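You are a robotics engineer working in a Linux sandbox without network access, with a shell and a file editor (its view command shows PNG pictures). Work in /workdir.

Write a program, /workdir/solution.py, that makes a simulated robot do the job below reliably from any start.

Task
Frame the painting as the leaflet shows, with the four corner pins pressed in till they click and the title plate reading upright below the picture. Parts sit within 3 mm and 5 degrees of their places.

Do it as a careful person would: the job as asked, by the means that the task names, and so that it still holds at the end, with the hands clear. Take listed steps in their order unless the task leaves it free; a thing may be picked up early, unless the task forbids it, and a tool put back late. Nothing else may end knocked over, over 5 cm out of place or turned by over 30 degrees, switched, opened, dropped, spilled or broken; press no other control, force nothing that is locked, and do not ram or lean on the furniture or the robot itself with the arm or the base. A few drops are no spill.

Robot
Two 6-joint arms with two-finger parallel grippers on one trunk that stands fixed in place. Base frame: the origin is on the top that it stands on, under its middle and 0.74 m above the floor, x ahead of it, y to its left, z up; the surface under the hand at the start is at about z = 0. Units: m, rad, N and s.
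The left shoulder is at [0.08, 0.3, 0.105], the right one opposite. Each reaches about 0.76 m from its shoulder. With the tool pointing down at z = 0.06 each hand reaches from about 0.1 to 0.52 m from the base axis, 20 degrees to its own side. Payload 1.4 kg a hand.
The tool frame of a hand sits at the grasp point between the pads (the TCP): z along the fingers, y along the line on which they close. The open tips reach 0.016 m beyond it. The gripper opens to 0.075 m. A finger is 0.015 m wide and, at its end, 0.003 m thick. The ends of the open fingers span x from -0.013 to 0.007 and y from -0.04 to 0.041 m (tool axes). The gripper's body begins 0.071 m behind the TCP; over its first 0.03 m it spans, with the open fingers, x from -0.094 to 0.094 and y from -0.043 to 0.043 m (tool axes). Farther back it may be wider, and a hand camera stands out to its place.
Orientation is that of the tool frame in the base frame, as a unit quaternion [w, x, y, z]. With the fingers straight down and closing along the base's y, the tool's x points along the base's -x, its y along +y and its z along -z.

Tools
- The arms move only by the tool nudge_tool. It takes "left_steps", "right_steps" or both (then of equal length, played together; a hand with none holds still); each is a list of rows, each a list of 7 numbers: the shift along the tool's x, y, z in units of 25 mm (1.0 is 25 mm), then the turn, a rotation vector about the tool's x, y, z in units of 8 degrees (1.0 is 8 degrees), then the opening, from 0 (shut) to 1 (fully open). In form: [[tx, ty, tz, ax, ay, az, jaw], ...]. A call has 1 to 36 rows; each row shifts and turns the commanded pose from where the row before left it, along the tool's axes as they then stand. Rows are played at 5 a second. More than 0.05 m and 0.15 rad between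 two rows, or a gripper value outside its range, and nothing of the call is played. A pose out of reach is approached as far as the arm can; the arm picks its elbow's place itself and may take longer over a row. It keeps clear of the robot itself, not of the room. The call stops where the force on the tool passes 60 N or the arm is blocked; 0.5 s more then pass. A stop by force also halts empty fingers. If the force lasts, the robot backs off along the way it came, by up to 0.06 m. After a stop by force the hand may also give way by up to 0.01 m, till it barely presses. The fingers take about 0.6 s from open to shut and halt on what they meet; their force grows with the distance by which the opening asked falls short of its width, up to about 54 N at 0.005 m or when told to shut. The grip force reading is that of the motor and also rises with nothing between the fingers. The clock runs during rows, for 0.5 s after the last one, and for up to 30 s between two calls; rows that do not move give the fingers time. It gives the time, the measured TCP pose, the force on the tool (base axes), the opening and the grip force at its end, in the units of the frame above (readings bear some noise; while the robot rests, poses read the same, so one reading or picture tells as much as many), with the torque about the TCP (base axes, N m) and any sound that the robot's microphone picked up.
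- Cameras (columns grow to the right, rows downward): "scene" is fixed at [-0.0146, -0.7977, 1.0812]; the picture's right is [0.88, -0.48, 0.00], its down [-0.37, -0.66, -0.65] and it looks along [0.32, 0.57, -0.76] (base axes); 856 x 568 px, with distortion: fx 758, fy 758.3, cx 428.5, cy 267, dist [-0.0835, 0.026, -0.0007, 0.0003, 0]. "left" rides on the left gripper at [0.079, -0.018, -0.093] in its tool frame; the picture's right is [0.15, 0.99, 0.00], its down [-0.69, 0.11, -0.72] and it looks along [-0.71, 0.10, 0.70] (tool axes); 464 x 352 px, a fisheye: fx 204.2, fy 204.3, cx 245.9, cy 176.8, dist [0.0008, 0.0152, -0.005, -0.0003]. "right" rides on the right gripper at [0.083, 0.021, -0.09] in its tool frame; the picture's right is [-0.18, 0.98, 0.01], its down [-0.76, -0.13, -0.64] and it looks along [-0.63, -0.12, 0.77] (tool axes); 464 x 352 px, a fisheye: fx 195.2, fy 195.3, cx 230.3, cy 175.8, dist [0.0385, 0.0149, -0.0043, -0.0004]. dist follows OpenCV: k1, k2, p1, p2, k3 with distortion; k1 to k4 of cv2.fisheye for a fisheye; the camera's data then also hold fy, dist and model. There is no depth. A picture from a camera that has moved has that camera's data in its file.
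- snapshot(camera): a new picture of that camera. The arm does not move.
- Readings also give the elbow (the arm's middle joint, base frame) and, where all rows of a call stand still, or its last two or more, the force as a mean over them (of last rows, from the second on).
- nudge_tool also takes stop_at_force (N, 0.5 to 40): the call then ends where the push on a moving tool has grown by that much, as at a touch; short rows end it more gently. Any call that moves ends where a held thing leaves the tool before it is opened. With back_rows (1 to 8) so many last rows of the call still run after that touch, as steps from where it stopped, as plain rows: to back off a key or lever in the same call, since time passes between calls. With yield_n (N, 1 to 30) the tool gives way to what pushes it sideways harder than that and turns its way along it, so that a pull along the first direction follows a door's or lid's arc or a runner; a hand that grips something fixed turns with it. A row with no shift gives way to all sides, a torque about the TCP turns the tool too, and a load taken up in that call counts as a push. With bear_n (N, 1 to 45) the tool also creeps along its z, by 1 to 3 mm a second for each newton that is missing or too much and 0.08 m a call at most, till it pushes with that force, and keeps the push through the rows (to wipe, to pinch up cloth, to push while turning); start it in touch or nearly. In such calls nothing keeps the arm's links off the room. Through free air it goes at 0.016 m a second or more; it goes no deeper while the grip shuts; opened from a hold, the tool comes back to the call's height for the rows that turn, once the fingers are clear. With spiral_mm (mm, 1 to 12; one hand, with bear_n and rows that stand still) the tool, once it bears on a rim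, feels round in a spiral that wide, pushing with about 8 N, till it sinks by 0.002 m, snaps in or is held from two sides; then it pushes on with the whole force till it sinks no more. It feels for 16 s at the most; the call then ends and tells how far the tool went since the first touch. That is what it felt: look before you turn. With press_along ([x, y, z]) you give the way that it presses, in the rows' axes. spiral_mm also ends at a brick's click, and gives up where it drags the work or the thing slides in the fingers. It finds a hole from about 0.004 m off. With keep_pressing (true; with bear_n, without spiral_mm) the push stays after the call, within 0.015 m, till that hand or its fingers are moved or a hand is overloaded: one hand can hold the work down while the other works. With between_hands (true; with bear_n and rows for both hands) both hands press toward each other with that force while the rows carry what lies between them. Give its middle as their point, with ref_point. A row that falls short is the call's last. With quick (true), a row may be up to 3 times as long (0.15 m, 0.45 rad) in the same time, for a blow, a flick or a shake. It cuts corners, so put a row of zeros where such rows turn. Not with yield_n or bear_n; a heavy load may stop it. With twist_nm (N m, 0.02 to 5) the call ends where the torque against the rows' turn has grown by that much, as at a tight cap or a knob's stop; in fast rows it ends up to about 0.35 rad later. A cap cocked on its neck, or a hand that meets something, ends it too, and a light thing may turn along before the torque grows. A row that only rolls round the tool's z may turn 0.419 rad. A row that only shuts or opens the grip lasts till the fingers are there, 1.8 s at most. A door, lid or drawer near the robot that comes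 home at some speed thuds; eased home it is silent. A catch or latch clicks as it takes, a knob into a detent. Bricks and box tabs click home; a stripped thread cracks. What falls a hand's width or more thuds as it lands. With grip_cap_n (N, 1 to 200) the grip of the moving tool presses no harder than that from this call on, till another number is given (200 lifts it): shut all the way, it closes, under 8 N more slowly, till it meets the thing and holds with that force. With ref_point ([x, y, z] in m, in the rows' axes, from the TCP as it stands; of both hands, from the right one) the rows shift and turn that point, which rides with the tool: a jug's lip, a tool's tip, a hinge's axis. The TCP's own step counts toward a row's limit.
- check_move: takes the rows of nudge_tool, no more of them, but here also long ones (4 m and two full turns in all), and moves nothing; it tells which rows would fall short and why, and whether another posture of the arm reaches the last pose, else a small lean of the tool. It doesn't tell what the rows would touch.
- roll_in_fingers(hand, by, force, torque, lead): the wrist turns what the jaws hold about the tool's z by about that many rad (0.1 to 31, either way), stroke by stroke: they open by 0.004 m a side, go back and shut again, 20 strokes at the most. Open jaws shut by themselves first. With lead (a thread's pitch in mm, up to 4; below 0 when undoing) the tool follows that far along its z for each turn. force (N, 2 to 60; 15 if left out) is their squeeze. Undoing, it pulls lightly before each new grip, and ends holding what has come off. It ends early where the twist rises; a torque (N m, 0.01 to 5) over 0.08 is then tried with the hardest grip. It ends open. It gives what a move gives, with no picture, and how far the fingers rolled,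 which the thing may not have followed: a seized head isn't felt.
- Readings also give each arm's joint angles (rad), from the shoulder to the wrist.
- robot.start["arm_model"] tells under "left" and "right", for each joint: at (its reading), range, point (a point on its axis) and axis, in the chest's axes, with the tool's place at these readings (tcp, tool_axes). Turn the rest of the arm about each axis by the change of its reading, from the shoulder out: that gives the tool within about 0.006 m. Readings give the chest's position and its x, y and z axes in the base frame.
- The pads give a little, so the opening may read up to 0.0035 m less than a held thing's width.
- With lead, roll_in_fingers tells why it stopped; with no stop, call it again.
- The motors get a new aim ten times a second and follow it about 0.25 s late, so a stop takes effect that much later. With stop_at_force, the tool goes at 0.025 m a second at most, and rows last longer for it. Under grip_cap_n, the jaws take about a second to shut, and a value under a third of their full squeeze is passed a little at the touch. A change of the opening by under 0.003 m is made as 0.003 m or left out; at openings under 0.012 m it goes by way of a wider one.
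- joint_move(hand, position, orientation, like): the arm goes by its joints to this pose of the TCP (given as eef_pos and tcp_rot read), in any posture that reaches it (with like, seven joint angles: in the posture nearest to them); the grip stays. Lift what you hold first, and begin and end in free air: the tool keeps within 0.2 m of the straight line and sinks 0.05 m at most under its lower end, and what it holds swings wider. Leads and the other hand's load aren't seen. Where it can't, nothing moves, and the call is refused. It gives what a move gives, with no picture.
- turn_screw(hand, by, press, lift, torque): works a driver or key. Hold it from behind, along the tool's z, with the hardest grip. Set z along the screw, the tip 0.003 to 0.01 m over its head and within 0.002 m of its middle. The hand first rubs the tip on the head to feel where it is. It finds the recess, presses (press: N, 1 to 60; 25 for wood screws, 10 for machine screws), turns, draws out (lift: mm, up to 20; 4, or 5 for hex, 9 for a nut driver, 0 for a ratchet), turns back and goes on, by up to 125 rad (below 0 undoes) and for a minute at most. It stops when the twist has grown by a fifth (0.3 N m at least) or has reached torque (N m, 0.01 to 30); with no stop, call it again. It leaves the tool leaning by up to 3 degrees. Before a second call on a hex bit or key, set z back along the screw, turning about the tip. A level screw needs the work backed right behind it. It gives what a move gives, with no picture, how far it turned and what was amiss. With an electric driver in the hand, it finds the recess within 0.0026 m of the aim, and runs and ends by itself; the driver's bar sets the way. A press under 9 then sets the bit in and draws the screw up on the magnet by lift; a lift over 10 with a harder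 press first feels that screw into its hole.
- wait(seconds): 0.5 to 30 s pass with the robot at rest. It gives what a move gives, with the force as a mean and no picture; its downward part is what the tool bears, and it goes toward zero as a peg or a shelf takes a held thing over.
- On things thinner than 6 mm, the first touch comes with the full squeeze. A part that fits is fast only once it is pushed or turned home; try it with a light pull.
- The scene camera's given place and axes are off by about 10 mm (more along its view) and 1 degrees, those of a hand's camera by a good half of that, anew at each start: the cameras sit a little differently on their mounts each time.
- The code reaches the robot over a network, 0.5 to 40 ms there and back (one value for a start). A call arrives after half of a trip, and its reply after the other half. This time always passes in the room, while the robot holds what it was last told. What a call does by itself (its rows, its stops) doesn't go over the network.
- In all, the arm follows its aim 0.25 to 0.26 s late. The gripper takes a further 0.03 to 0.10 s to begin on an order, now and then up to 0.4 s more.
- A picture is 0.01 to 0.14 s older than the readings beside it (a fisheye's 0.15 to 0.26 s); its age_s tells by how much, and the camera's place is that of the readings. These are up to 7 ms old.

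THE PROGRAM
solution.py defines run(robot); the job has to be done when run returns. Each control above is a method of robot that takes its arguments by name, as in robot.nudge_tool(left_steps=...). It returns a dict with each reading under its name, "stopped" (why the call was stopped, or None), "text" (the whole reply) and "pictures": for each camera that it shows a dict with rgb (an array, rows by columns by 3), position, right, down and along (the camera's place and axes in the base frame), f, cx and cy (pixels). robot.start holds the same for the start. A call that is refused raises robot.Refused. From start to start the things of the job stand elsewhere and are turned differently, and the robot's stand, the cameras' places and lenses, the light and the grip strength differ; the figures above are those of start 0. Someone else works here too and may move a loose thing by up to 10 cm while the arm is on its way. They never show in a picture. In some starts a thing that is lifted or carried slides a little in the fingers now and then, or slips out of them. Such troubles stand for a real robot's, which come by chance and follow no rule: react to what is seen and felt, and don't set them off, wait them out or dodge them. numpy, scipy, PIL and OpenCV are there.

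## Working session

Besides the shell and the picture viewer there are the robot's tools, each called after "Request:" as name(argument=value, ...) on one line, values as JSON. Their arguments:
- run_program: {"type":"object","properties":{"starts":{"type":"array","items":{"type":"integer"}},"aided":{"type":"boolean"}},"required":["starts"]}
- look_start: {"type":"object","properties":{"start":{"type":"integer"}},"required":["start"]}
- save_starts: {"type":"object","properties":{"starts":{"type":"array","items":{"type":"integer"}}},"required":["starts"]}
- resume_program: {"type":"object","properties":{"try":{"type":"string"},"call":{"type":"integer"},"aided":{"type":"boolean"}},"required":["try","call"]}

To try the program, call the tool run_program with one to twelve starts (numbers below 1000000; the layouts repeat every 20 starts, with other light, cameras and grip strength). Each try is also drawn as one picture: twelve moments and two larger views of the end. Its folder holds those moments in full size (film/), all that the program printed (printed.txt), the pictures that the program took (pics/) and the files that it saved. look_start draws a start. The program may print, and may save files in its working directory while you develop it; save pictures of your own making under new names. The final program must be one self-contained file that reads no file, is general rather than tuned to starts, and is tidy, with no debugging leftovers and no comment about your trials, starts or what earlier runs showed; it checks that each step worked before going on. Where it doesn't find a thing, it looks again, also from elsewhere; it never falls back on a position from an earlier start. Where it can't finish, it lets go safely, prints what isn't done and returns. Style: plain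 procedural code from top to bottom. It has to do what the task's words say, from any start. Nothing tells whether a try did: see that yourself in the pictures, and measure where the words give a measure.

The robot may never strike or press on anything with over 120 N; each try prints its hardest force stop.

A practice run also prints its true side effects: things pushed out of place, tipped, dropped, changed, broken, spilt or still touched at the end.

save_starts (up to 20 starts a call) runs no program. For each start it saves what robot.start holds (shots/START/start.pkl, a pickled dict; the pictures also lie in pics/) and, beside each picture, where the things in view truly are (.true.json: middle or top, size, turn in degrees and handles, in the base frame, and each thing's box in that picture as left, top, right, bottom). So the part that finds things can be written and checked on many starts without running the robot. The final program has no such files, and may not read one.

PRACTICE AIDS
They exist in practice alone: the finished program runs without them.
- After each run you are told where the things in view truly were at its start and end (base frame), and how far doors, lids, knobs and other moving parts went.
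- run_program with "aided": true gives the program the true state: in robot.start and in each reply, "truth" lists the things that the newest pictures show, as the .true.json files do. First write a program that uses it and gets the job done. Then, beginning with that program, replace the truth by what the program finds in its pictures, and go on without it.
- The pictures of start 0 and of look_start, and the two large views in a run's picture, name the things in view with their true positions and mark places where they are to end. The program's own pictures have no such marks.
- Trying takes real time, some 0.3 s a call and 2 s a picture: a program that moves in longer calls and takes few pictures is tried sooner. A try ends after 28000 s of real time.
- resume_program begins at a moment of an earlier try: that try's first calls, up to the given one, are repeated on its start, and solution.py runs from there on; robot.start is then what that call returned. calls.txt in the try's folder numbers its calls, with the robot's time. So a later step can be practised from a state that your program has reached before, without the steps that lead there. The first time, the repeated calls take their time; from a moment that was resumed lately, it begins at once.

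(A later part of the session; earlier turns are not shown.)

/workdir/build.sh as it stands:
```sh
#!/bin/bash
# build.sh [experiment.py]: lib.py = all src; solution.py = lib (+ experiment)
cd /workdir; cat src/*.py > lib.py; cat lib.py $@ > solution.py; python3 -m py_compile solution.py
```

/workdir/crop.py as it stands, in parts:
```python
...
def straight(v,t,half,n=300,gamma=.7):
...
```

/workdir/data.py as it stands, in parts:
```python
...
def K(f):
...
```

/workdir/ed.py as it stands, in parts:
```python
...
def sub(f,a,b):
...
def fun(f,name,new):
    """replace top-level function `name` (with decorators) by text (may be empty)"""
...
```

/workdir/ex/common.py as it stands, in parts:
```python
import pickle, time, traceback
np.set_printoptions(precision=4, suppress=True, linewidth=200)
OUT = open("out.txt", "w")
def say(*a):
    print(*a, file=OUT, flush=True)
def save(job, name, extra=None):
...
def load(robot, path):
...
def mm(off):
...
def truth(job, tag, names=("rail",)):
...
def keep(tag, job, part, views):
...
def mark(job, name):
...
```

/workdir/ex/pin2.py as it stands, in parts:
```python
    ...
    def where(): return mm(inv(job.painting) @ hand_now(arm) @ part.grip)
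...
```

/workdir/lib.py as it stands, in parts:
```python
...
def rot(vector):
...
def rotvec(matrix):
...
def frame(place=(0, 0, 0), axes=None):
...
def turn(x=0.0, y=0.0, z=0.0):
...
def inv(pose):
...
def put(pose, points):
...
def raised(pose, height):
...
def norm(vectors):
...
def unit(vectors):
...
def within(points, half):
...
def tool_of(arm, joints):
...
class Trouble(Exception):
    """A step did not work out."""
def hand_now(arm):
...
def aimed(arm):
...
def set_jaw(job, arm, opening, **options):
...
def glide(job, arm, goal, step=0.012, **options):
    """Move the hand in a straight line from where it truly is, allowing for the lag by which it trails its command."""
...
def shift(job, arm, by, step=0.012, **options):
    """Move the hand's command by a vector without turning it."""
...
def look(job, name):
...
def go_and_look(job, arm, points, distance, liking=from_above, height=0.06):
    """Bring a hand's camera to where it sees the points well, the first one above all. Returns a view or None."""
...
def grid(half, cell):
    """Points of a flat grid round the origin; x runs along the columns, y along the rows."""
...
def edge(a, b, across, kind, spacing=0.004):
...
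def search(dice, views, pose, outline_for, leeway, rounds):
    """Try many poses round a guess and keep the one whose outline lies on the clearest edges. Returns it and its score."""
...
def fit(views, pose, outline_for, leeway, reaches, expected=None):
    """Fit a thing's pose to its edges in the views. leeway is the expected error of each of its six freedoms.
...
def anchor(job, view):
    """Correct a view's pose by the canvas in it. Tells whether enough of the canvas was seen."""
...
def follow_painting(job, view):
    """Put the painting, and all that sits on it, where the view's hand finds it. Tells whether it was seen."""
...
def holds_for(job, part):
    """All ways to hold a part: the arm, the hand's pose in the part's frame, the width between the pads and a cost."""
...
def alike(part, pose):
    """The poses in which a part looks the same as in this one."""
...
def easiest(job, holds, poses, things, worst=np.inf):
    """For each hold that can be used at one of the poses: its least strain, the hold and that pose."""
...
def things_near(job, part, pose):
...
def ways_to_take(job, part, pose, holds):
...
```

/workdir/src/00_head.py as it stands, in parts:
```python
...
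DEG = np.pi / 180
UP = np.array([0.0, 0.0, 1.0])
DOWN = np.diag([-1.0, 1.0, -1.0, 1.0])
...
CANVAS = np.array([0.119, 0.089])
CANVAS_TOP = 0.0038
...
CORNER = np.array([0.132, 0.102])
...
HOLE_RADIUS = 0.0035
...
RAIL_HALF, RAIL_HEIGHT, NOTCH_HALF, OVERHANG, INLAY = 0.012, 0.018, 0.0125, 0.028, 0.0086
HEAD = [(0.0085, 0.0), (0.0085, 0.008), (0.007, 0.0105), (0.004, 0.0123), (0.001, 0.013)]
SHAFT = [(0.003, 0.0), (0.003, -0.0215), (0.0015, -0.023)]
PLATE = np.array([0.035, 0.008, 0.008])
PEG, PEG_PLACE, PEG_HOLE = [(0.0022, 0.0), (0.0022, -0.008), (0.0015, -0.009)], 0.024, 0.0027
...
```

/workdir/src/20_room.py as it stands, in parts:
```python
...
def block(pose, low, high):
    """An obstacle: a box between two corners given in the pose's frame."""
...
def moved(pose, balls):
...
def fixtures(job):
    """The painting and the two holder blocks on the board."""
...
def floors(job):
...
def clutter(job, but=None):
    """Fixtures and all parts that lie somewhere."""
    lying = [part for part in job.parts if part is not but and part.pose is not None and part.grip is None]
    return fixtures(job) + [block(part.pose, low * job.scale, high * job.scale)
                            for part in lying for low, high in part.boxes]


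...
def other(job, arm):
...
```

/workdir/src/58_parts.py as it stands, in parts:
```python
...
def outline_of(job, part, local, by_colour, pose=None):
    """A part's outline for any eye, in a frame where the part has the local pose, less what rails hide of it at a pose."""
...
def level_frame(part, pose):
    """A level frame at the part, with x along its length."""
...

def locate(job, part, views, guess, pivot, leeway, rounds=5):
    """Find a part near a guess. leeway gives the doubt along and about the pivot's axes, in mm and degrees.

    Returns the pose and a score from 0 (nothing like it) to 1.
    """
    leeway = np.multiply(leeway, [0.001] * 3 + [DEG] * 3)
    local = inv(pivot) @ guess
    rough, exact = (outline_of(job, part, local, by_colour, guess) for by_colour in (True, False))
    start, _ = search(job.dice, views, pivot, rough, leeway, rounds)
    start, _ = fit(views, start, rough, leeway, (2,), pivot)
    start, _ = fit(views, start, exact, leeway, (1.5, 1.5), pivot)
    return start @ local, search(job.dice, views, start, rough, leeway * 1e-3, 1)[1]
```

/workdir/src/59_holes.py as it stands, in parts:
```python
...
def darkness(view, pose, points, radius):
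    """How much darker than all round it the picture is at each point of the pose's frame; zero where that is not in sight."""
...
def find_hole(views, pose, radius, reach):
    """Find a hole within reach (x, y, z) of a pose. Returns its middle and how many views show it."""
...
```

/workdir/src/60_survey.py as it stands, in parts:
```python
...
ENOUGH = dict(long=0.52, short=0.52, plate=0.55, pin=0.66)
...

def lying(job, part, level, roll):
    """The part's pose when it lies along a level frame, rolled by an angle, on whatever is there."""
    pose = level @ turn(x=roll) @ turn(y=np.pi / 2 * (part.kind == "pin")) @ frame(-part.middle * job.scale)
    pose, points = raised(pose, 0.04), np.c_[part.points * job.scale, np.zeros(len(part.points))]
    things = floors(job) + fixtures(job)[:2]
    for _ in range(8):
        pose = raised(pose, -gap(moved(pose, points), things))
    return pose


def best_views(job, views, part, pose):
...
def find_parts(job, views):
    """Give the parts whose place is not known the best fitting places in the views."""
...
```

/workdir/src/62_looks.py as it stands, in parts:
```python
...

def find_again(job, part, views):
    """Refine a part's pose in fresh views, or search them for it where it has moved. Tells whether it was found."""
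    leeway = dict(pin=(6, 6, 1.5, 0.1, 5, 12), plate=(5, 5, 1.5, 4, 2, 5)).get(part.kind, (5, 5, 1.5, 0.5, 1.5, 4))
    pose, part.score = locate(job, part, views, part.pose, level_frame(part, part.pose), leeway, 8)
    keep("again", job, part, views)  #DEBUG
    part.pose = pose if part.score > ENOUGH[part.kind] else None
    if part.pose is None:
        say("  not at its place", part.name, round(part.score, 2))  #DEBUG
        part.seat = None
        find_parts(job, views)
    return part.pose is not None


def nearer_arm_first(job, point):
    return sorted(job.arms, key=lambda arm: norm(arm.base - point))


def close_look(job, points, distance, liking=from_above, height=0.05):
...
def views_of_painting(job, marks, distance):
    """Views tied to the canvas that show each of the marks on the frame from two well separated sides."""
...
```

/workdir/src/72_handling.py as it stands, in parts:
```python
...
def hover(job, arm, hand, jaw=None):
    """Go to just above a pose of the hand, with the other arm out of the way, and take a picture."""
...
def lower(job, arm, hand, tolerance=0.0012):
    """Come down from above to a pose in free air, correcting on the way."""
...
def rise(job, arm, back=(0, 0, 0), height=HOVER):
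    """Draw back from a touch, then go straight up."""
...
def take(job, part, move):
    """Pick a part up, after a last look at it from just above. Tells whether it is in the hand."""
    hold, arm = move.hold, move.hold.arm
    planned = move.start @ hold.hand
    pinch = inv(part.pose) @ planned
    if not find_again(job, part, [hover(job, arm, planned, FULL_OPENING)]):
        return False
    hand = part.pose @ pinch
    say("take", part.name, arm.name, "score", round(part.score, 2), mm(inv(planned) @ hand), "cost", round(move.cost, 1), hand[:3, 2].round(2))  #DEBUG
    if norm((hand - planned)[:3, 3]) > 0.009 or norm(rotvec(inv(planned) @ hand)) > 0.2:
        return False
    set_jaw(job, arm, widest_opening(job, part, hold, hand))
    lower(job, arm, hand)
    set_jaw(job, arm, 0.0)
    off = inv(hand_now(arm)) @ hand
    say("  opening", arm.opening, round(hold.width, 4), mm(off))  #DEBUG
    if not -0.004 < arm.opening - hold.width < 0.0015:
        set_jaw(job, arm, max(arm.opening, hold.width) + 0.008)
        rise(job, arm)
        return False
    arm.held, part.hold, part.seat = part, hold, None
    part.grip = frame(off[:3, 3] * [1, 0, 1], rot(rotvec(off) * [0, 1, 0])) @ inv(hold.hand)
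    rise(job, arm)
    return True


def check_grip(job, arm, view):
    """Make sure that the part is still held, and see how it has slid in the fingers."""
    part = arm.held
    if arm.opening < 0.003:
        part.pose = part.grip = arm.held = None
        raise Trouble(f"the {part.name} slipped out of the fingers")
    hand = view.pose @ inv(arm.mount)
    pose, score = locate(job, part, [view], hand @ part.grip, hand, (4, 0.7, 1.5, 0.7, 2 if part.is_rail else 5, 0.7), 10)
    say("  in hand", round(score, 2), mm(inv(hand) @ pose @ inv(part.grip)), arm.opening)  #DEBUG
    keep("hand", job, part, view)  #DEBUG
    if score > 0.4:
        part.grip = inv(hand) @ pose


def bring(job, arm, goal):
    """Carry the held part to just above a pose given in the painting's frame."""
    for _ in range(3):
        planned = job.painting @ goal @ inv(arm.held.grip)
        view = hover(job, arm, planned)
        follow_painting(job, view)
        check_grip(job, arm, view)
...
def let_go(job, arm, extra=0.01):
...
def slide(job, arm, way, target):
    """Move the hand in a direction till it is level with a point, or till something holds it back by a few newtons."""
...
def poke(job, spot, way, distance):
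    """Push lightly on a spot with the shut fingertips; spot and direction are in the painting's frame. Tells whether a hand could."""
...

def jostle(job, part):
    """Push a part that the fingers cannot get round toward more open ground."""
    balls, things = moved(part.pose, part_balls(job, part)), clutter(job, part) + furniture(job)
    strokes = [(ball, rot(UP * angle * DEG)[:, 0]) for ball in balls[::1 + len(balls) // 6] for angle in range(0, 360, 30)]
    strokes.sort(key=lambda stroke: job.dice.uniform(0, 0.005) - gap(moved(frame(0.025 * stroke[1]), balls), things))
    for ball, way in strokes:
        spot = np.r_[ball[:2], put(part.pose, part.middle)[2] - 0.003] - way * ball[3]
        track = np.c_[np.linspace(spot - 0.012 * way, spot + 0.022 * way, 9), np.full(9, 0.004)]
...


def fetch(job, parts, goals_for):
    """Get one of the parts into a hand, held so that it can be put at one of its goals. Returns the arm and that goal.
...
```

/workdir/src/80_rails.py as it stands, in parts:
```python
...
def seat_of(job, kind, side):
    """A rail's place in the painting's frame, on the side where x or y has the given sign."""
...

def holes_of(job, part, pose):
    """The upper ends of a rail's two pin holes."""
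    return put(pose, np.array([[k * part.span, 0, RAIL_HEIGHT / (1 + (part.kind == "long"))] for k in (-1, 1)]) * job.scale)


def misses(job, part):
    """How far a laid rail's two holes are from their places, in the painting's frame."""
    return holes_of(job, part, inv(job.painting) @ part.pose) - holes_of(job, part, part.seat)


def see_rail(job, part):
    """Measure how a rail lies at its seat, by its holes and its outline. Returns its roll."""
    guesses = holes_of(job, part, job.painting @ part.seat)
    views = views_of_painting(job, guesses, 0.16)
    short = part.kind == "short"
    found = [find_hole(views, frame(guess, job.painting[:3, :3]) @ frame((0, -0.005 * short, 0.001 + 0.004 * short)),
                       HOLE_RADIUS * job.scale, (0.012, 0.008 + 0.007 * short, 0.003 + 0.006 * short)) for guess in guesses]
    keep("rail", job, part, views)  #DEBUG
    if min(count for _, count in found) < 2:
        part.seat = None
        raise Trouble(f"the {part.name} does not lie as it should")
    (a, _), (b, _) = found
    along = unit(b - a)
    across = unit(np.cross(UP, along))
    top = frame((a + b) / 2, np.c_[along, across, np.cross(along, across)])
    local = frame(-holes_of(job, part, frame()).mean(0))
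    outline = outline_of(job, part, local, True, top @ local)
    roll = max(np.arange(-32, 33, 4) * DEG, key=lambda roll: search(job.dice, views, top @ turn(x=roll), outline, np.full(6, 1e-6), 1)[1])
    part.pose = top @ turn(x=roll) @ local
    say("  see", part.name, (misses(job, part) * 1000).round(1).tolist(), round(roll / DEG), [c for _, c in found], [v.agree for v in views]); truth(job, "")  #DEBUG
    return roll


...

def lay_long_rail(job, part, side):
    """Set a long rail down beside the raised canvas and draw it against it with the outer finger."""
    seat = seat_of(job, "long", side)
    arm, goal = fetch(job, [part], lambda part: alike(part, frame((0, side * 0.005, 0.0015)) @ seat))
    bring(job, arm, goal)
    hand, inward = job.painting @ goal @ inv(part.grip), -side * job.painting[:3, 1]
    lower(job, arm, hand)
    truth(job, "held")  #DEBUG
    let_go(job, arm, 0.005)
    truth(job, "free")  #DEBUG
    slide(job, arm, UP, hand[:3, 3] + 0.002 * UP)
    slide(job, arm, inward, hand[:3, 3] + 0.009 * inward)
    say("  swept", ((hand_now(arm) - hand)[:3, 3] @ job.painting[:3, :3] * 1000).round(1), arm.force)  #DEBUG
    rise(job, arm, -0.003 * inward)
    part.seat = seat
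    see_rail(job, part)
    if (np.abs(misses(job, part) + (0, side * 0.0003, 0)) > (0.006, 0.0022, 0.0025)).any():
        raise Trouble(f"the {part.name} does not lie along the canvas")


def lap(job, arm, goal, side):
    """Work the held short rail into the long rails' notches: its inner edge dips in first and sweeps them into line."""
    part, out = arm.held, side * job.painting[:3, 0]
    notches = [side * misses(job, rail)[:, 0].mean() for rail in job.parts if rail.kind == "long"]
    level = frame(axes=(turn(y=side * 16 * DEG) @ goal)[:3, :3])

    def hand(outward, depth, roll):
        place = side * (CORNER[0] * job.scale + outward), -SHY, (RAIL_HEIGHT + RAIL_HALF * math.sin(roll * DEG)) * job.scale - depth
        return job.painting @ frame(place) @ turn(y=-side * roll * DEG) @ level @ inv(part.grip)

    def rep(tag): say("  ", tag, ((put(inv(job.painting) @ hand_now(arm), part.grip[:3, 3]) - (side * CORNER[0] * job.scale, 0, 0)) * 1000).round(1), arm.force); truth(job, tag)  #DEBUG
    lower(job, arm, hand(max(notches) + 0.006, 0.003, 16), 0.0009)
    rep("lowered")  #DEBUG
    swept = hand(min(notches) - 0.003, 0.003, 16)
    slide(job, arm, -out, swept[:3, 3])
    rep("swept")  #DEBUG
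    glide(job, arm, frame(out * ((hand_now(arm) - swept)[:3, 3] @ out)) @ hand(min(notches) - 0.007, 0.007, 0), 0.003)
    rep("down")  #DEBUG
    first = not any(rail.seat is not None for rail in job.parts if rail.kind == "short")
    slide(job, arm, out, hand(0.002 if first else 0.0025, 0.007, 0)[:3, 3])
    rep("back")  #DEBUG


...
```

View /workdir/v/a.png

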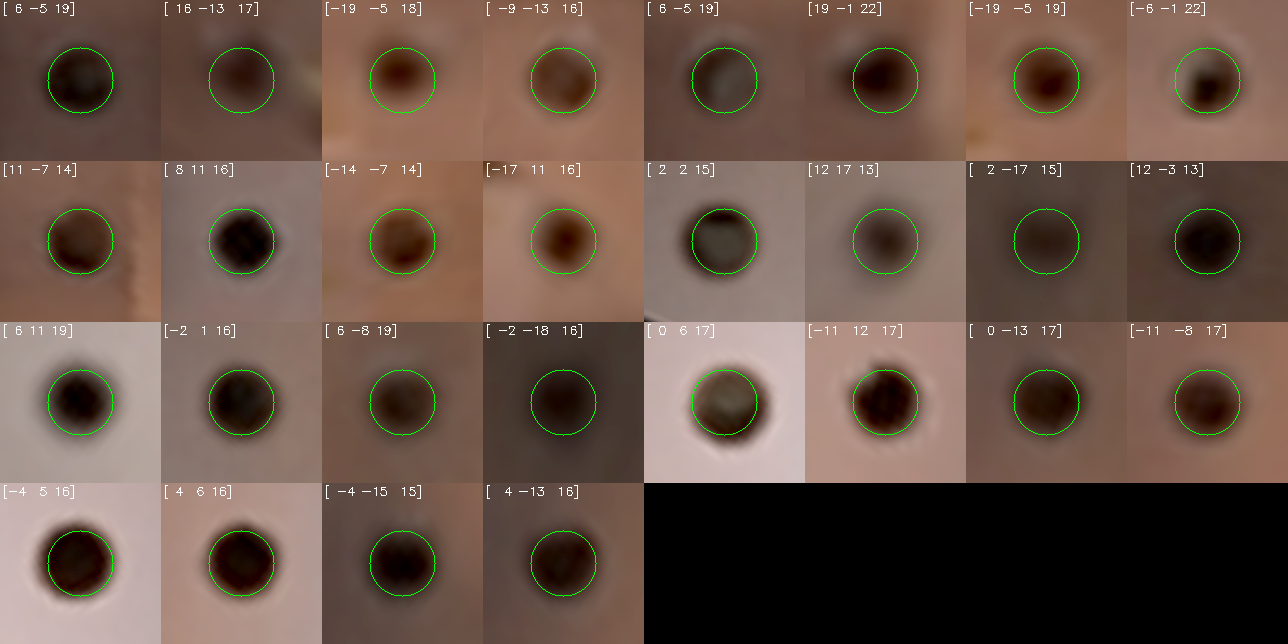

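```bash
cd /workdir; python3 - <<'E'
from ed import *
sub('00_head.py','SHAFT = [(0.003, 0.0), (0.003, -0.0215), (0.0015, -0.023)]','SHAFT = [(0.0026, 0.0), (0.0026, -0.0218), (0.0015, -0.023)]')
fun('58_parts.py','locate','''
def locate(job, part, views, guess, pivot, leeway, rounds=5):
    """Find a part near a guess. leeway gives the doubt along and about the pivot's axes, in mm and degrees.

    A rail's pivot has its x along the rail. Returns the pose and a score from 0 (nothing like it) to 1.
    """
    leeway = np.multiply(leeway, [0.001] * 3 + [DEG] * 3)
    local = inv(pivot) @ guess
    rough, exact = (outline_of(job, part, local, by_colour, guess) for by_colour in (True, False))
    start, _ = search(job.dice, views, pivot, rough, leeway, rounds)
    along = shift_by_holes(job, part, views, start @ local) if part.is_rail else None
    if along is not None:
        start, leeway[0] = frame(along) @ start, 0.0003
        pivot = pivot @ frame(((inv(pivot) @ start)[0, 3], 0, 0))
        start, _ = search(job.dice, views, start, rough, leeway / 2, 2)
    start, _ = fit(views, start, rough, leeway, (2,), pivot)
    start, _ = fit(views, start, exact, leeway, (1.5, 1.5), pivot)
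    return start @ local, search(job.dice, views, start, rough, leeway * 1e-3, 1)[1]
''')
open('src/59_holes.py','a').write('''

def holes_of(job, part, pose):
    """The upper ends of a rail's two pin holes."""
    return put(pose, np.array([[k * part.span, 0, RAIL_HEIGHT / (1 + (part.kind == "long"))] for k in (-1, 1)]) * job.scale)


def shift_by_holes(job, part, views, pose):
    """The shift along its length that brings a rail's holes to where the views show them, or None."""
    places = grid((0.08, 0.002), 0.001)
    dark = [max(0.0, pose[2, 2]) * np.max([darkness(view, pose, places.reshape(-1, 3) + hole, HOLE_RADIUS * job.scale) for view in views], axis=0)
            for hole in holes_of(job, part, frame())]
    dark, shifts = np.reshape(dark, (2,) + places.shape[:2]).max(1), places[0, :, 0]
    worth = np.where(np.abs(shifts) < 0.024, dark.sum(0), 2 * dark.min(0)) - 5 * np.abs(shifts)
    return pose[:3, 0] * shifts[worth.argmax()] if worth.max() > 0.45 else None
''')
fun('80_rails.py','holes_of','')
fun('60_survey.py','lying','''
def lying(job, part, level, roll):
    """The part's pose when it lies along a level frame, rolled by an angle, on whatever is there."""
    things, poses = floors(job) + fixtures(job)[:2], []
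    for pitch in np.array([0, 0.5, -0.5, 1, -1, 1.5, -1.5, 2.5, -2.5, 3.5, -3.5, 5, -5] if part.is_rail else [0]) * DEG:
        pose = level @ turn(y=pitch) @ turn(x=roll) @ turn(y=np.pi / 2 * (part.kind == "pin")) @ frame(-part.middle * job.scale)
        inside = [(put(into @ pose, part.points * job.scale), half) for into, half in things]
        poses.append(raised(pose, max((half[2] - points[within(points, half[:2]), 2]).max(initial=-1) for points, half in inside)))
    return min(poses, key=lambda pose: put(pose, part.middle * job.scale)[2])
''')
fun('62_looks.py','find_again','''
def find_again(job, part, views):
    """Refine a part's pose in fresh views, or search them for it where it has moved. Tells whether it was found."""
    leeway = dict(pin=(6, 6, 1.5, 0.1, 5, 12), plate=(5, 5, 1.5, 4, 2, 5)).get(part.kind, (5, 5, 1.5, 0.5, 1.5, 4))
    pose, part.score = locate(job, part, views, part.pose, level_frame(part, part.pose), leeway, 8)
    keep("again", job, part, views)  #DEBUG
    if part.score < ENOUGH[part.kind] - 0.12 * (part.seat is not None):
        say("  not at its place", part.name, round(part.score, 2))  #DEBUG
        part.pose = part.seat = None
        find_parts(job, views)
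        return part.pose is not None
    resting = lying(job, part, level_frame(part, pose), round(math.atan2(pose[2, 1], pose[2, 2]) / (np.pi / 2)) * np.pi / 2)
    if part.is_rail and norm(holes_of(job, part, resting) - holes_of(job, part, pose)).max() < 0.006:
        pose, _ = locate(job, part, views, resting, level_frame(part, resting), (3, 2, 0.05, 0.05, 0.03, 1), 3)
    part.pose = pose
    return True
''')
fun('72_handling.py','check_grip','''
def check_grip(job, arm, view):
    """Make sure that the part is still held, and see whether it has slid in the fingers."""
    part = arm.held
    if arm.opening < 0.003:
        part.pose = part.grip = arm.held = None
        raise Trouble(f"the {part.name} slipped out of the fingers")
    hand = view.pose @ inv(arm.mount)
    if part.is_rail:
        pivot, leeway = hand @ frame(axes=part.grip[:3, :3]), (6, 1, 2, 0.2, 2, 0.7)
    else:
        pivot, leeway = hand, (4, 0.7, 2, 1, 5, 1)
    pose, score = locate(job, part, [view], hand @ part.grip, pivot, leeway, 10)
    slip = inv(hand) @ pose @ inv(part.grip)
    say("  in hand", round(score, 2), mm(slip), arm.opening)  #DEBUG
    keep("hand", job, part, view)  #DEBUG
    if score > 0.35:
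        trust = 1.0 if norm(slip[:3, 3]) > 0.004 or norm(rotvec(slip)) > 2.5 * DEG else 0.4
        part.grip = frame(trust * slip[:3, 3], rot(trust * rotvec(slip))) @ part.grip
''')
sub('72_handling.py','def jostle','''def draw(job, part, way, distance):
    """Move a laid rail sideways with the inside of one finger. The direction is in the painting's frame."""
    holds = [hold for hold in holds_for(job, part) if abs(hold.hand[0, 3]) < 0.08]
    for _, hold, start in ways_to_take(job, part, job.painting @ raised(part.seat, 0.003), holds)[:1]:
        hand = inv(job.painting) @ frame((part.pose - start)[:3, 3] * [1, 1, 0]) @ start @ hold.hand
        follow_painting(job, hover(job, hold.arm, job.painting @ hand, hold.width + 0.014))
        hand, way = job.painting @ hand, job.painting[:3, :3] @ way
        lower(job, hold.arm, hand)
        slide(job, hold.arm, way, hand[:3, 3] + way * (0.007 + distance))
        say("  draw", part.name, hold.arm.name, round(distance, 4), ((hand_now(hold.arm) - hand)[:3, 3] @ job.painting[:3, :3] * 1000).round(1))  #DEBUG
        rise(job, hold.arm, -0.006 * way)


def jostle''')
sub('20_room.py','''    return fixtures(job) + [block(part.pose''','''    canvas = block(job.painting, np.r_[-CANVAS, 0] * job.scale, np.r_[CANVAS, CANVAS_TOP + 0.0018] * job.scale)
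    return fixtures(job) + [canvas] + [block(part.pose''')
sub('20_room.py','''
                            for part in lying for low''','''
                                       for part in lying for low''')
sub('20_room.py','"""Fixtures and all parts that lie somewhere."""','"""Fixtures, a margin over the canvas, and all parts that lie somewhere."""')
fun('80_rails.py','see_rail','''
def see_rail(job, part):
    """Measure by its holes how a rail lies at its seat. Returns how far they are from their places."""
    guesses = holes_of(job, part, job.painting @ part.seat)
    views = views_of_painting(job, guesses, 0.16)
    keep("rail", job, part, views)  #DEBUG
    if part.kind == "long":
        part.pose, score = locate(job, part, views, job.painting @ part.seat, job.painting @ part.seat, (4, 3, 0.05, 0.05, 0.03, 1), 8)
        found = score > 0.45
    else:
        (a, first), (b, second) = (find_hole(views, frame(guess, job.painting[:3, :3]) @ frame((0, -0.006, 0.005)),
                                             HOLE_RADIUS * job.scale, (0.01, 0.018, 0.008)) for guess in guesses)
        along = unit(b - a)
        across = unit(np.cross(UP, along))
        found = min(first, second) >= 2 and abs(norm(b - a) - 2 * part.span * job.scale) < 0.003
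        if found:
            part.pose = frame((a + b) / 2, np.c_[along, across, np.cross(along, across)]) @ frame(-UP * RAIL_HEIGHT * job.scale)
    say("  see", part.name, found, (misses(job, part) * 1000).round(1).tolist()); truth(job, "")  #DEBUG
    if not found:
        raise Trouble(f"the {part.name} does not lie as it should")
    return misses(job, part)
''')
fun('80_rails.py','lay_long_rail','''
def lay_long_rail(job, part, side):
    """Set a long rail down beside the raised canvas and draw it against it with the outer finger."""
    seat = seat_of(job, "long", side)
    arm, goal = fetch(job, [part], lambda part: alike(part, frame((0, side * 0.005, 0.0015)) @ seat))
    bring(job, arm, goal)
    hand, inward = job.painting @ goal @ inv(part.grip), -side * job.painting[:3, 1]
    lower(job, arm, hand)
    let_go(job, arm, 0.005)
    slide(job, arm, UP, hand[:3, 3] + 0.001 * UP)
    slide(job, arm, inward, hand[:3, 3] + 0.009 * inward)
    rise(job, arm, -0.003 * inward)
    part.pose, part.seat = job.painting @ seat, seat
    for _ in range(4):
        x, y, _ = see_rail(job, part).T
        if abs(x[0]) > 0.006 or np.abs(y).max() > 0.008:
            break
        if (side * y).min() < -0.002:
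            draw(job, part, (0, side, 0), 0.002 - (side * y).min())
        elif (side * y).max() > 0.0015:
            draw(job, part, (0, -side, 0), 0.002 + (side * y).mean())
        else:
            part.done = True
            return
    raise Trouble(f"the {part.name} does not lie along the canvas")
''')
sub('80_rails.py','''.round(1), arm.force); truth(job, tag)  #DEBUG''','''.round(1), arm.force[2], end="")  #DEBUG''')
sub('80_rails.py','''    part.seat = seat
    for attempt in range(5):
        roll = see_rail(job, part)
        x, y, z = misses(job, part).T
        if abs(roll) > 13 * DEG:
            break
        if z.max() < 0.002:
            part.done = True
            return
        if z.max() > 0.0055:
            end = put(inv(job.painting) @ part.pose, np.array([-part.span - OVERHANG, 0, 0.003]) * job.scale)
            poke(job, end, (0, 1, 0), max(0.0015 - y.mean(), 0) + 0.001 * attempt)
        else:
            inner = put(inv(job.painting) @ part.pose, np.array([0, side * RAIL_HALF, 0.005]) * job.scale)
            poke(job, inner, (side, 0, 0), max(-side * x) + 0.002)
    raise Trouble(f"the {part.name} does not drop into the notches")''','''    part.seat = seat
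    settle(job, part, side)


def settle(job, part, side):
    """Coax a lapped short rail down flush: push it along, draw the top rail in under it, or draw it off the canvas's edge."""
    top = max((rail for rail in job.parts if rail.kind == "long"), key=lambda rail: rail.seat[1, 3])
    pokes = draws = outward = 0
    while True:
        x, y, z = see_rail(job, part).T
        if z.mean() < 0.0011 and z.max() < 0.002:
            part.done = True
            return
        if z.mean() > 0.0105 or y.mean() > 0.006 or pokes + draws > 5 or outward > 1:
            raise Trouble(f"the {part.name} does not drop into the notches")
        if z.max() < 0.0055:
            draw(job, part, (side, 0, 0), 0.0015)
            outward += 1
        elif z[0] < 0.0055 and pokes > draws:
            draw(job, top, (0, -1, 0), 0.002 + misses(job, top)[:, 1].mean())
            draws += 1
        else:
            end = put(inv(job.painting) @ part.pose, np.array([-part.span - OVERHANG, 0, 0]) * job.scale)
            poke(job, np.r_[end[:2], 0.011], (0, 1, 0), 0.0017 - y.mean() + 0.0007 * pokes)
            pokes += 1''')
sub('80_rails.py','''    first = not any(rail.seat is not None for rail in job.parts if rail.kind == "short")
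    slide(job, arm, out, hand(0.002 if first else 0.0025, 0.007, 0)[:3, 3])''','''    slide(job, arm, out, hand(0.0025, 0.007, 0)[:3, 3])''')
sub('../ex/common.py','def say(*a):\n    print(*a, file=OUT, flush=True)','def say(*a, **k):\n    print(*a, file=OUT, flush=True, **k)')
sub('../ex/common.py','np.set_printoptions(precision=4,','np.set_printoptions(legacy="1.25", precision=4,')
E
cat > src/84_pins.py <<'E'


# ---------------------------------------------------------------- pins and plate

def sockets(job, part, pose):
    """The holes that take the part's shaft or pegs when it sits at a pose, their radius, and how far those stand out."""
    places, radius, length = ([0], HOLE_RADIUS, -SHAFT[-1][1]) if part.kind == "pin" else ([-PEG_PLACE, PEG_PLACE], PEG_HOLE, -PEG[-1][1])
    return put(pose, np.outer(places, (job.scale, 0, 0))), radius * job.scale, length * job.scale


def watch(job, arm, seat):
    """Place the other hand's camera to see the held part over its seat from the side. Returns its view or None."""
    holes, _, length = sockets(job, arm.held, job.painting @ seat)
    own = unit(((hand_now(arm) @ arm.mount)[:3, 3] - holes[0]) * [1, 1, 0])
    points = [hole + UP * np.linspace(0, length * 0.6 + 0.008, 8)[:, None] for hole in holes]
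    points = np.vstack([holes.mean(0)] + points + [put(job.painting, job.spots[:3 * len(holes)] * job.scale)])

    def liking(eye, target):
        return 0.8 * abs(np.cross(own, unit(eye - target))[2]) - 1.5 * abs(unit(eye - target)[2] - 0.5)

    return go_and_look(job, other(job, arm), points, 0.125, liking, 0.035)


def sight(job, arm, seat, views):
    """Measure how the held part stands over the holes of its seat, and note that in its grip."""
    part = arm.held
    holes, radius, _ = sockets(job, part, job.painting @ seat)
    tied = []
    for view in views:
        known = anchor(job, view)
        found = [find_hole([view], frame(hole), radius, (0.004, 0.004, 0.002)) + (hole,) for hole in holes]
        errors = [hole - place for place, seen, hole in found if seen]
        if errors:
            view.pose = frame(np.mean(errors, axis=0)) @ view.pose
        tied.append(known or bool(errors))
        say("    view", view.arm.name, known, (np.array(errors) * 1000).round(1).tolist(), ((view.pose[:3, 3] - holes[0]) @ job.painting[:3, :3] * 100).round(), end="")  #DEBUG
    guess = views[0].pose @ inv(arm.mount) @ part.grip
    pose, score = locate(job, part, views, guess, guess, (2, 2, 1.5, 3, 3, 0.1 if part.kind == "pin" else 2), 10)
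    say("  sight", round(score, 2), mm(inv(job.painting @ seat) @ frame(pose[:3, 3], (pose @ inv(guess) @ job.painting)[:3, :3])))  #DEBUG
    if score > 0.4:
        part.grip = inv(hand_now(arm)) @ pose
    keep("sight", job, part, views)  #DEBUG


def insert(job, arm, seat):
    """Bring the held part's shaft or pegs into their holes with no force, and let go. seat is in the painting's frame."""
    part = arm.held
    _, _, length = sockets(job, part, seat)
    depth = 0.55 * length
    bring(job, arm, raised(seat, length - 0.012))
    for attempt in range(8):
        lower(job, arm, job.painting @ raised(seat, length + 0.009) @ inv(part.grip), 0.002) if attempt == 0 else None
        views = [look(job, arm.name), watch(job, arm, seat) if attempt == 0 else look(job, other(job, arm).name)]
        sight(job, arm, seat, [view for view in views if view])
        tip, hole = put(part.grip, -UP * length), put(job.painting, seat[:3, 3])
        if norm(rotvec(inv(job.painting @ seat) @ hand_now(arm) @ part.grip) * [1, 1, 3 * (part.kind == "plate")]) > 4 * DEG and attempt % 2 == 0:
            glide(job, arm, job.painting @ raised(seat, length + 0.009) @ inv(part.grip), 0.004)
            continue
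        for step in range(14):
            miss = hole - put(hand_now(arm), tip)
            say((miss @ job.painting[:3, :3] * -1000).round(1), end="")  #DEBUG
            if miss[2] > -0.003 and norm(miss[:2]) < 0.0006 + 0.00005 * step:
                break
            shift(job, arm, np.r_[0.55 * miss[:2], np.clip(0.6 * (miss[2] + 0.0015), -0.0017, 0.002)], 0.003)
        shift(job, arm, -UP * 0.007, 0.0015)
        miss = hole - put(hand_now(arm), tip)
        say(" ->", (miss @ job.painting[:3, :3] * -1000).round(1), arm.force, end="")  #DEBUG
        shift(job, arm, -UP * 0.004, 0.0015)
        miss = hole - put(hand_now(arm), tip)
        say(" ->", (miss @ job.painting[:3, :3] * -1000).round(1), arm.force); truth(job, "", ("pin", "plate"))  #DEBUG
        if miss[2] > 0.0045:
            slide(job, arm, -UP, hand_now(arm)[:3, 3] - UP * (depth - miss[2]))
            say(" =>", ((hole - put(hand_now(arm), tip)) @ job.painting[:3, :3] * -1000).round(1), arm.force)  #DEBUG
            let_go(job, arm)
            rise(job, arm)
            part.seat = seat
            truth(job, "", ("pin", "plate", "rail"))  #DEBUG
            return
        rise(job, arm, height=0.007 + miss[2])
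    raise Trouble(f"the {part.name} does not go into its hole")


def set_pin(job, sign):
    seat = frame(np.r_[sign * CORNER, RAIL_HEIGHT] * job.scale)
    loose = [part for part in job.parts if part.kind == "pin" and part.seat is None]
    arm, goal = fetch(job, loose, lambda part: alike(part, raised(seat, 0.009)))
    part = arm.held
    insert(job, arm, raised(goal, -0.009))
    return part
E
cat > ex/pin3.py <<'E'
CALL = 521
def press(job, part):
    top = put(part.seat, UP * 0.018); things = things_near(job, part, part.pose)
    holds = [SimpleNamespace(arm=arm, hand=turn(z=a * DEG) @ turn(y=l * DEG) @ turn(x=sd * DEG) @ DOWN, width=0.0, cost=abs(l) * .1 + abs(sd) * .1) for arm in job.arms for a in range(0, 360, 15) for l in range(-30, 31, 5) for sd in (-10, 0, 10)]
    _, hold, _ = easiest(job, holds, [job.painting @ frame(top)], things)[0]; arm = hold.arm
    v = hover(job, arm, job.painting @ frame(top) @ hold.hand, 0.0); follow_painting(job, v); keep("press", job, part, v)
    lower(job, arm, job.painting @ frame(top + UP * .006) @ hold.hand); say("press", arm.name, arm.joints, hold.hand[:3, 2])
    for i in range(12):
        r = shift(job, arm, -UP * .004, .002)
        say(((put(inv(job.painting @ frame(part.seat[:3, 3])), hand_now(arm)[:3, 3])) * 1000).round(1), (arm.force @ job.painting[:3, :3]).round(), [l for l in r["text"].splitlines() if "click" in l])
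        LOG.append((arm.name, arm.joints, aimed(arm), arm.force, r[arm.name + "_moment"]))
        if arm.force[2] > 42: break
    truth(job, "", ("pin", "rail")); rise(job, arm); truth(job, "", ("pin", "rail"))
LOG = []
def main(robot):
    job, _ = load(robot, "/workdir/runs/038_start4/short.pkl")
    for p in job.parts[5:]: p.pose = None
    for sign in ((1, -1), (1, 1)):
        part = set_pin(job, np.array(sign)); mark(job, f"pin{sign[1]}")
        press(job, part); save(job, "log.pkl", LOG)
    mark(job, "end")
E
./build.sh ex/common.py ex/pin3.py
```

```text
(no output)
```

Request:
resume_program(try="038_start4", call=521, aided=true)

```text
start 4: the program ran to its end; ended at 1134 s after 158 calls; force stops 0; side effects: none; picture: runs/039_start4/film.png
truly, at the start (base frame, m): drilled frame rail middle [0.346, 0.382, 0.009], turned -179.0 degrees; long frame rail middle [0.274, 0.312, 0.009], turned 2.0 degrees; short frame rail middle [0.316, -0.114, 0.009], turned -179.0 degrees; short frame rail middle [0.506, -0.178, 0.009], turned 19.0 degrees; title plate middle [0.42, 0.47, 0.009], turned 26.0 degrees; corner pin middle [0.367, -0.222, 0.009], turned -17.0 degrees; corner pin middle [0.378, -0.321, 0.005], turned 38.0 degrees; corner pin middle [0.231, -0.335, 0.005], turned -165.0 degrees; corner pin middle [0.506, -0.297, 0.009], turned 13.0 degrees; mounted painting middle [0.355, 0.106, 0.007], turned -87.0 degrees; framing board middle [0.355, 0.106, 0.013], turned -87.0 degrees; framing leaflet middle [0.618, 0.121, 0.122], turned -87.0 degrees
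truly, at the end (base frame, m): drilled frame rail middle [0.273, 0.107, 0.018], turned 90.0 degrees; long frame rail middle [0.466, 0.109, 0.018], turned -90.0 degrees; short frame rail middle [0.371, -0.017, 0.018], turned -180.0 degrees; short frame rail middle [0.369, 0.233, 0.018], turned -179.0 degrees; title plate middle [0.42, 0.471, 0.009], turned 26.0 degrees; corner pin middle [0.273, -0.018, 0.021], turned -102.0 degrees; corner pin middle [0.378, -0.321, 0.005], turned 38.0 degrees; corner pin middle [0.468, -0.016, 0.028], turned -44.0 degrees; framing board middle [0.357, 0.107, 0.013], turned -87.0 degrees; mounted painting middle [0.369, 0.108, 0.007], turned -90.0 degrees; framing leaflet middle [0.618, 0.121, 0.122], turned -87.0 degrees
```

```bash
cd /workdir; R=$(ls -d runs/* | tail -1); cat $R/out.txt; tail -1 $R/calls.txt
```

```text
plan corner pin [ 0.299 -0.101 -0.001] (3.6, True)
take corner pin right score 0.92 [-1.5  -2.99  1.67] [-0.05  0.11  0.05] cost 3.6 [ 0.64 -0.19 -0.74]
  opening 0.015 0.0161 [-4.7   0.69  3.1 ] [ 0.25 -0.72  1.01]
  in hand 0.89 [-1.5  -0.48  3.67] [-0.44  7.13  0.77] 0.015
    view right True [[-2.3, -0.3, 2.1]] [14.  1.  4.]    view left True [[1.8, -1.0, -1.2]] [-12. -10.   7.]  sight 0.86 [-2.94  0.4  33.26] [ -1.08  -5.12 -15.06]
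    view right False [] [15.  1.  2.]    view left True [[2.5, -1.5, -1.5]] [-12. -10.   6.]  sight 0.9 [ 6.55 -1.81 27.39] [  4.2    0.94 -14.97]
[6.4 1.3 5.7][1.2 1.6 7. ][0.2 1.7 6.3][ 0.2 -0.2  4.3][0.  0.1 2.6] -> [-3.2 -0.5 -0.4] [-0.2 -1.9  5.1] -> [-6.8 -0.7 -0.5] [ 0.8 -1.5  7. ]
   T  paint [-1.  1. -0.] corne [-4.  2. 34.] y-11 t13
    view right False [] [13.  2.  2.]    view left True [[0.8, -1.4, -0.5]] [-12. -10.   7.]  sight 0.92 [-5.55  0.95 35.3 ] [ -0.46   6.34 -14.38]
    view right True [[-0.5, 2.6, 0.0]] [14.  2.  4.]    view left True [[0.7, -1.3, -0.5]] [-12. -10.   7.]  sight 0.92 [-0.83  1.89 33.36] [ -2.6    1.47 -14.91]
[-2.2  1.  11.6][-0.4  0.1 10.5][ 0.8 -0.9  9. ][ 1.7 -2.6  6.9][ 1.3 -1.5  5.7][ 1.  -1.1  2.9][ 0.5 -0.5  1.3] -> [-0.2  0.5 -4.2] [0.  0.3 2.4] -> [-0.9  0.5 -7. ] [-0.7 -1.   5.6]
   T  paint [-1.  1. -0.] corne [ 1.  2. 26.] y-13 t4
 => [ -1.3  -0.5 -12.1] [-0.4 -3.3  7. ]
   T  paint [-1.  1. -0.] drill [-0.  0.  9.] y0 t0 | long  [-2.  2.  9.] y0 t0 | short [0. 2. 9.] y0 t0 | short [-1.  1.  9.] y0 t0 | corne [ 1.  2. 21.] y-13 t4
=== MARK pin-1 call 594 t 1012.4 real 770
press right [ 0.836   0.3071  1.4548 -1.7894 -0.0162 -1.539 ] [ 0.  0. -1.]
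[-0.2 -0.3 21.9] [-1.  1.  4.] []
[-3.2 -0.2 19.4] [-0.  0.  7.] []
[-4.8  1.7 18.5] [ 1.  1. 14.] []
[-1.8 -1.8 15.4] [ 2.  0. 15.] []
   ! 605 {'heard': 'snap'} None
[-1.3 -2.2 10.5] [ 3.  0. 16.] []
[-1.2 -3.2  9.6] [ 3.  0. 24.] []
[-0.2 -4.   7.5] [ 4.  2. 26.] []
[ 0.4 -4.5  4.5] [ 4.  2. 30.] []
[ 0.4 -5.5  3.8] [ 5.  3. 36.] []
[ 0.2 -5.6  3.5] [ 6.  5. 45.] []
   T  paint [ 1. -0. -0.] drill [-1.  0.  9.] y0 t0 | long  [-1.  2.  9.] y0 t0 | short [-1. -0.  9.] y0 t0 | short [-1.  2.  9.] y0 t0 | corne [-1. -1. 12.] y-13 t0
   T  paint [ 1. -0. -0.] drill [-1.  0.  9.] y0 t0 | long  [-1.  2.  9.] y0 t0 | short [-1. -0.  9.] y0 t0 | short [-1.  2.  9.] y0 t0 | corne [-1. -1. 12.] y-13 t0
plan corner pin [ 0.417  0.082 -0.002] (4.3, True)
take corner pin right score 0.76 [-0.77  2.56  3.4 ] [1.32 2.42 1.66] cost 4.3 [ 0.57  0.14 -0.81]
  opening 0.0147 0.0161 [ 0.53 -0.06  0.23] [-0.33  0.07 -0.12]
  in hand 0.8 [-0.77  0.08  1.83] [-0.15  1.26 -0.05] 0.0147
    view right True [] [ 3.  3. 17.]    view left True [[-0.5, 2.4, 1.4]] [-17.  -3.   7.]  sight 0.9 [-0.5  -0.39 37.9 ] [  2.21   2.41 -15.02]
[-1.4  0.  16.2][-1.2 -0.7 14.3][-0.5  0.1 13.4][-0.5  0.1 11.4][-0.5  0.2 10.1][-0.4 -1.   7.8][ 0.3 -0.   5.2][ 0.4 -0.2  4.3][0.3 0.2 3.4][0.3 0.2 1.4] -> [-0.7  0.4 -4.6] [-0.8  0.4  1.7] -> [-1.  -0.4 -6.7] [-1.3 -0.5  3.2]
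   T  paint [ 1. -2. -1.] corne [-1. -1. 12.] y-13 t0 | corne [-0.  0. 28.] y-42 t1
 => [-3.  -1.5 -9.5] [ 0.1 -4.9 16.5]
   T  paint [ 2.  0. -1.] drill [-0.  0.  9.] y0 t0 | long  [0. 2. 9.] y0 t0 | short [0. 1. 9.] y0 t0 | short [-0.  1.  9.] y0 t0 | corne [ 1. -1. 12.] y-13 t0 | corne [ 2.  0. 26.] y-42 t3
=== MARK pin1 call 653 t 1095.3 real 872
press right [ 0.719   0.6751  0.9188 -1.8244 -0.0192  1.735 ] [-0.1228  0.1228 -0.9848]
[-2.2  3.5 22.6] [-5.  3.  5.] []
[-3.6  3.6 19.5] [-5.  3.  7.] []
[-3.7  3.7 18.4] [-3.  2. 11.] []
[-3.3  3.9 17.1] [-1. -1. 13.] []
[-3.6  3.5 16.8] [-2. -4. 19.] []
[-3.5  3.8 16. ] [-1. -5. 22.] []
[-2.8  3.2 13.8] [ 0. -7. 24.] []
[-1.7  3.2  9.7] [ 1. -6. 25.] []
[-2.1  2.6  7.7] [ 3. -9. 26.] []
[-1.3  3.   6.2] [ 0. -8. 32.] []
[-0.9  3.1  4.9] [ 1. -9. 37.] []
[-1.4  3.6  3.6] [ -1. -11.  42.] []
   T  paint [ 2.  1. -2.] drill [ 0. -1.  9.] y0 t0 | long  [-0.  1.  9.] y0 t0 | short [0. 1. 9.] y0 t0 | short [-0.  1.  9.] y1 t0 | corne [ 1. -0. 12.] y-12 t0 | corne [-1.  2. 19.] y-43 t10
   T  paint [ 2.  1. -2.] drill [0. 0. 9.] y0 t0 | long  [-0.  1.  9.] y0 t0 | short [0. 1. 9.] y0 t0 | short [-0.  1.  9.] y1 t0 | corne [ 1. -0. 12.] y-12 t0 | corne [-0.  2. 19.] y-44 t9
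=== MARK end call 679 t 1133.6 real 918
679 1133.6 s snapshot
```

```bash
cd /workdir
cat > t28.py <<'E'
from data import *
job,L=pickle.load(open('runs/039_start4/log.pkl','rb'))
arm=job.arms[1]; A=[];B=[]
for n,q,c,F,M in L:
    T=tool_of(arm,q); J=np.array([np.r_[(tool_of(arm,q+1e-6*e)-T)[:3,3],rotvec(tool_of(arm,q+1e-6*e)@inv(T))]/1e-6 for e in np.eye(6)])
    A.append(c-q);B.append(-J@np.r_[F,M])
A=np.array(A);B=np.array(B)
for i in (0,4,9,10,15,21): print((A[i]/DEG).round(2),B[i].round(2))
print((A*B).sum(0)/(A*A).sum(0))
ims=[]
for f in sorted(glob.glob('runs/039_start4/k*press.pkl')):
    job,part,(v,)=K(f); ims+=[straight(v,put(job.painting@part.seat,(0,0,.01)),.03,300)]
for f in sorted(glob.glob('runs/039_start4/k*sight.pkl'))[::4]:
    job,part,vs=K(f); ims+=[straight(v,put(part.hold.arm and hand_now(part.hold.arm)@part.grip,(0,0,-.015)),.03,300) for v in vs]
G(ims,6,'v/a.png',1)
E
python3 t28.py
cat > ex/pin4.py <<'E'
CALL = 679
def press(job, part):
    top = put(part.seat, UP * 0.012); things = things_near(job, part, part.pose)
    holds = [SimpleNamespace(arm=arm, hand=turn(z=a * DEG) @ turn(y=l * DEG) @ DOWN, width=0.016, cost=abs(l) * .1) for arm in job.arms for a in range(0, 360, 15) for l in range(-30, 31, 5)]
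    _, hold, _ = easiest(job, holds, [job.painting @ frame(top)], things)[0]; arm = hold.arm
    v = hover(job, arm, job.painting @ frame(top) @ hold.hand, 0.04); follow_painting(job, v); keep("press", job, part, v)
    lower(job, arm, job.painting @ frame(top) @ hold.hand); say("press", arm.name, arm.joints, hold.hand[:3, 2], hold.hand[:3, 1])
    set_jaw(job, arm, 0); truth(job, "", ("pin",))
    for i in range(12):
        r = shift(job, arm, -UP * .004, .002)
        say(((put(inv(job.painting @ frame(part.seat[:3, 3])), hand_now(arm)[:3, 3])) * 1000).round(1), (arm.force @ job.painting[:3, :3]).round(), arm.opening); truth(job, "", ("pin",))
        if arm.force[2] > 42 or "heard" in r: break
    set_jaw(job, arm, .03); rise(job, arm); truth(job, "", ("pin", "rail"))
def main(robot):
    job, _ = load(robot, "/workdir/runs/039_start4/end.pkl")
    press(job, [p for p in job.parts[5:] if p.seat is not None and p.seat[1, 3] > 0][0])
    mark(job, "end")
E
./build.sh ex/common.py ex/pin4.py
```

```text
[ 0.2   0.44  0.62 -1.17 -0.56 -0.  ] [ 0.14  1.34  1.37  0.31 -0.05  0.02]
[ 0.21  0.8   1.06 -1.99 -1.25 -0.01] [ 0.58  5.29  3.48 -0.44 -0.33 -0.07]
[ 0.5   2.13  2.18 -4.77 -2.28 -0.31] [ 2.79 14.62 10.7  -0.1  -0.49  0.05]
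[ 0.01 -0.38  1.98 -0.24  0.19  0.1 ] [-0.83  2.68  2.98  1.62 -0.06 -0.25]
[-0.27  1.08  2.27 -0.84  0.71  0.21] [-1.78 10.1   5.82  0.44  0.25 -0.05]
[-0.6   2.46  2.37 -2.03  2.08  0.38] [-3.7  19.41 11.13  0.97  0.55 -0.15]
[298.149 423.802 186.41    0.541  16.644 -19.376]
```

Request:
resume_program(try="039_start4", call=679, aided=true)

```text
start 4: the program ran to its end; ended at 1164 s after 29 calls; force stops 0; side effects: none; picture: runs/040_start4/film.png
truly, at the start (base frame, m): drilled frame rail middle [0.346, 0.382, 0.009], turned -179.0 degrees; long frame rail middle [0.274, 0.312, 0.009], turned 2.0 degrees; short frame rail middle [0.316, -0.114, 0.009], turned -179.0 degrees; short frame rail middle [0.506, -0.178, 0.009], turned 19.0 degrees; title plate middle [0.42, 0.47, 0.009], turned 26.0 degrees; corner pin middle [0.367, -0.222, 0.009], turned -17.0 degrees; corner pin middle [0.378, -0.321, 0.005], turned 38.0 degrees; corner pin middle [0.231, -0.335, 0.005], turned -165.0 degrees; corner pin middle [0.506, -0.297, 0.009], turned 13.0 degrees; mounted painting middle [0.355, 0.106, 0.007], turned -87.0 degrees; framing board middle [0.355, 0.106, 0.013], turned -87.0 degrees; framing leaflet middle [0.618, 0.121, 0.122], turned -87.0 degrees
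truly, at the end (base frame, m): drilled frame rail middle [0.273, 0.107, 0.018], turned 91.0 degrees; long frame rail middle [0.466, 0.11, 0.018], turned -89.0 degrees; short frame rail middle [0.371, -0.017, 0.018], turned -179.0 degrees; short frame rail middle [0.369, 0.234, 0.018], turned -179.0 degrees; title plate middle [0.42, 0.471, 0.009], turned 26.0 degrees; corner pin middle [0.274, -0.018, 0.021], turned -102.0 degrees; corner pin middle [0.468, -0.016, 0.021], turned -44.0 degrees; framing board middle [0.357, 0.107, 0.013], turned -87.0 degrees; mounted painting middle [0.369, 0.108, 0.007], turned -89.0 degrees; framing leaflet middle [0.618, 0.121, 0.122], turned -87.0 degrees
```

```bash
cd /workdir; R=$(ls -d runs/* | tail -1); cat $R/out.txt; tail -1 $R/calls.txt
```

```text
press right [ 0.49    0.7381  0.8938 -1.7444  0.1398 -1.981 ] [-0.1736  0.     -0.9848] [0. 1. 0.]
   T  paint [-2.  1. -1.] corne [ 1. -0. 12.] y-12 t0 | corne [-0.  2. 19.] y-43 t7
[-1.4 -0.7 10.1] [-2.  5.  5.] 0.0154
   T  paint [-2.  1. -1.] corne [ 1. -0. 12.] y-12 t0 | corne [-0.  2. 19.] y-43 t7
[-1.9 -1.1  9.7] [-1.  5.  8.] 0.0154
   T  paint [-2.  1. -1.] corne [ 1. -0. 12.] y-12 t0 | corne [-0.  2. 19.] y-43 t7
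[-2.4 -1.3  8.7] [ 2.  3. 10.] 0.0154
   T  paint [-2.  1. -1.] corne [ 1. -0. 12.] y-12 t0 | corne [-0.  2. 19.] y-43 t6
[-2.  -1.9  7.1] [ 4.  2. 16.] 0.0154
   T  paint [-2.  1. -1.] corne [ 1. -0. 12.] y-12 t0 | corne [-0.  2. 18.] y-44 t6
[-2.6 -1.2  6. ] [ 4. -0. 14.] 0.0154
   T  paint [-2.  1. -1.] corne [ 1. -0. 12.] y-13 t0 | corne [-1.  2. 17.] y-45 t6
[-2.3 -1.7  3.1] [ 7.  1. 17.] 0.0154
   T  paint [-2.  1. -1.] corne [ 1. -0. 12.] y-13 t0 | corne [-1.  2. 15.] y-45 t6
   ! 704 {'heard': 'snap'} None
[-2.7 -1.8  0.4] [ 7. -0. 20.] 0.0154
   T  paint [-2.  1. -1.] corne [ 1. -0. 12.] y-13 t0 | corne [-1.  2. 12.] y-45 t5
   T  paint [-2.  1. -1.] drill [0. 0. 9.] y0 t0 | long  [-1.  1.  9.] y0 t0 | short [0. 1. 9.] y0 t0 | short [-1.  1.  9.] y0 t0 | corne [ 1.  1. 12.] y-13 t0 | corne [-0.  2. 12.] y-45 t1
=== MARK end call 708 t 1164.1 real 264
708 1164.1 s snapshot
```

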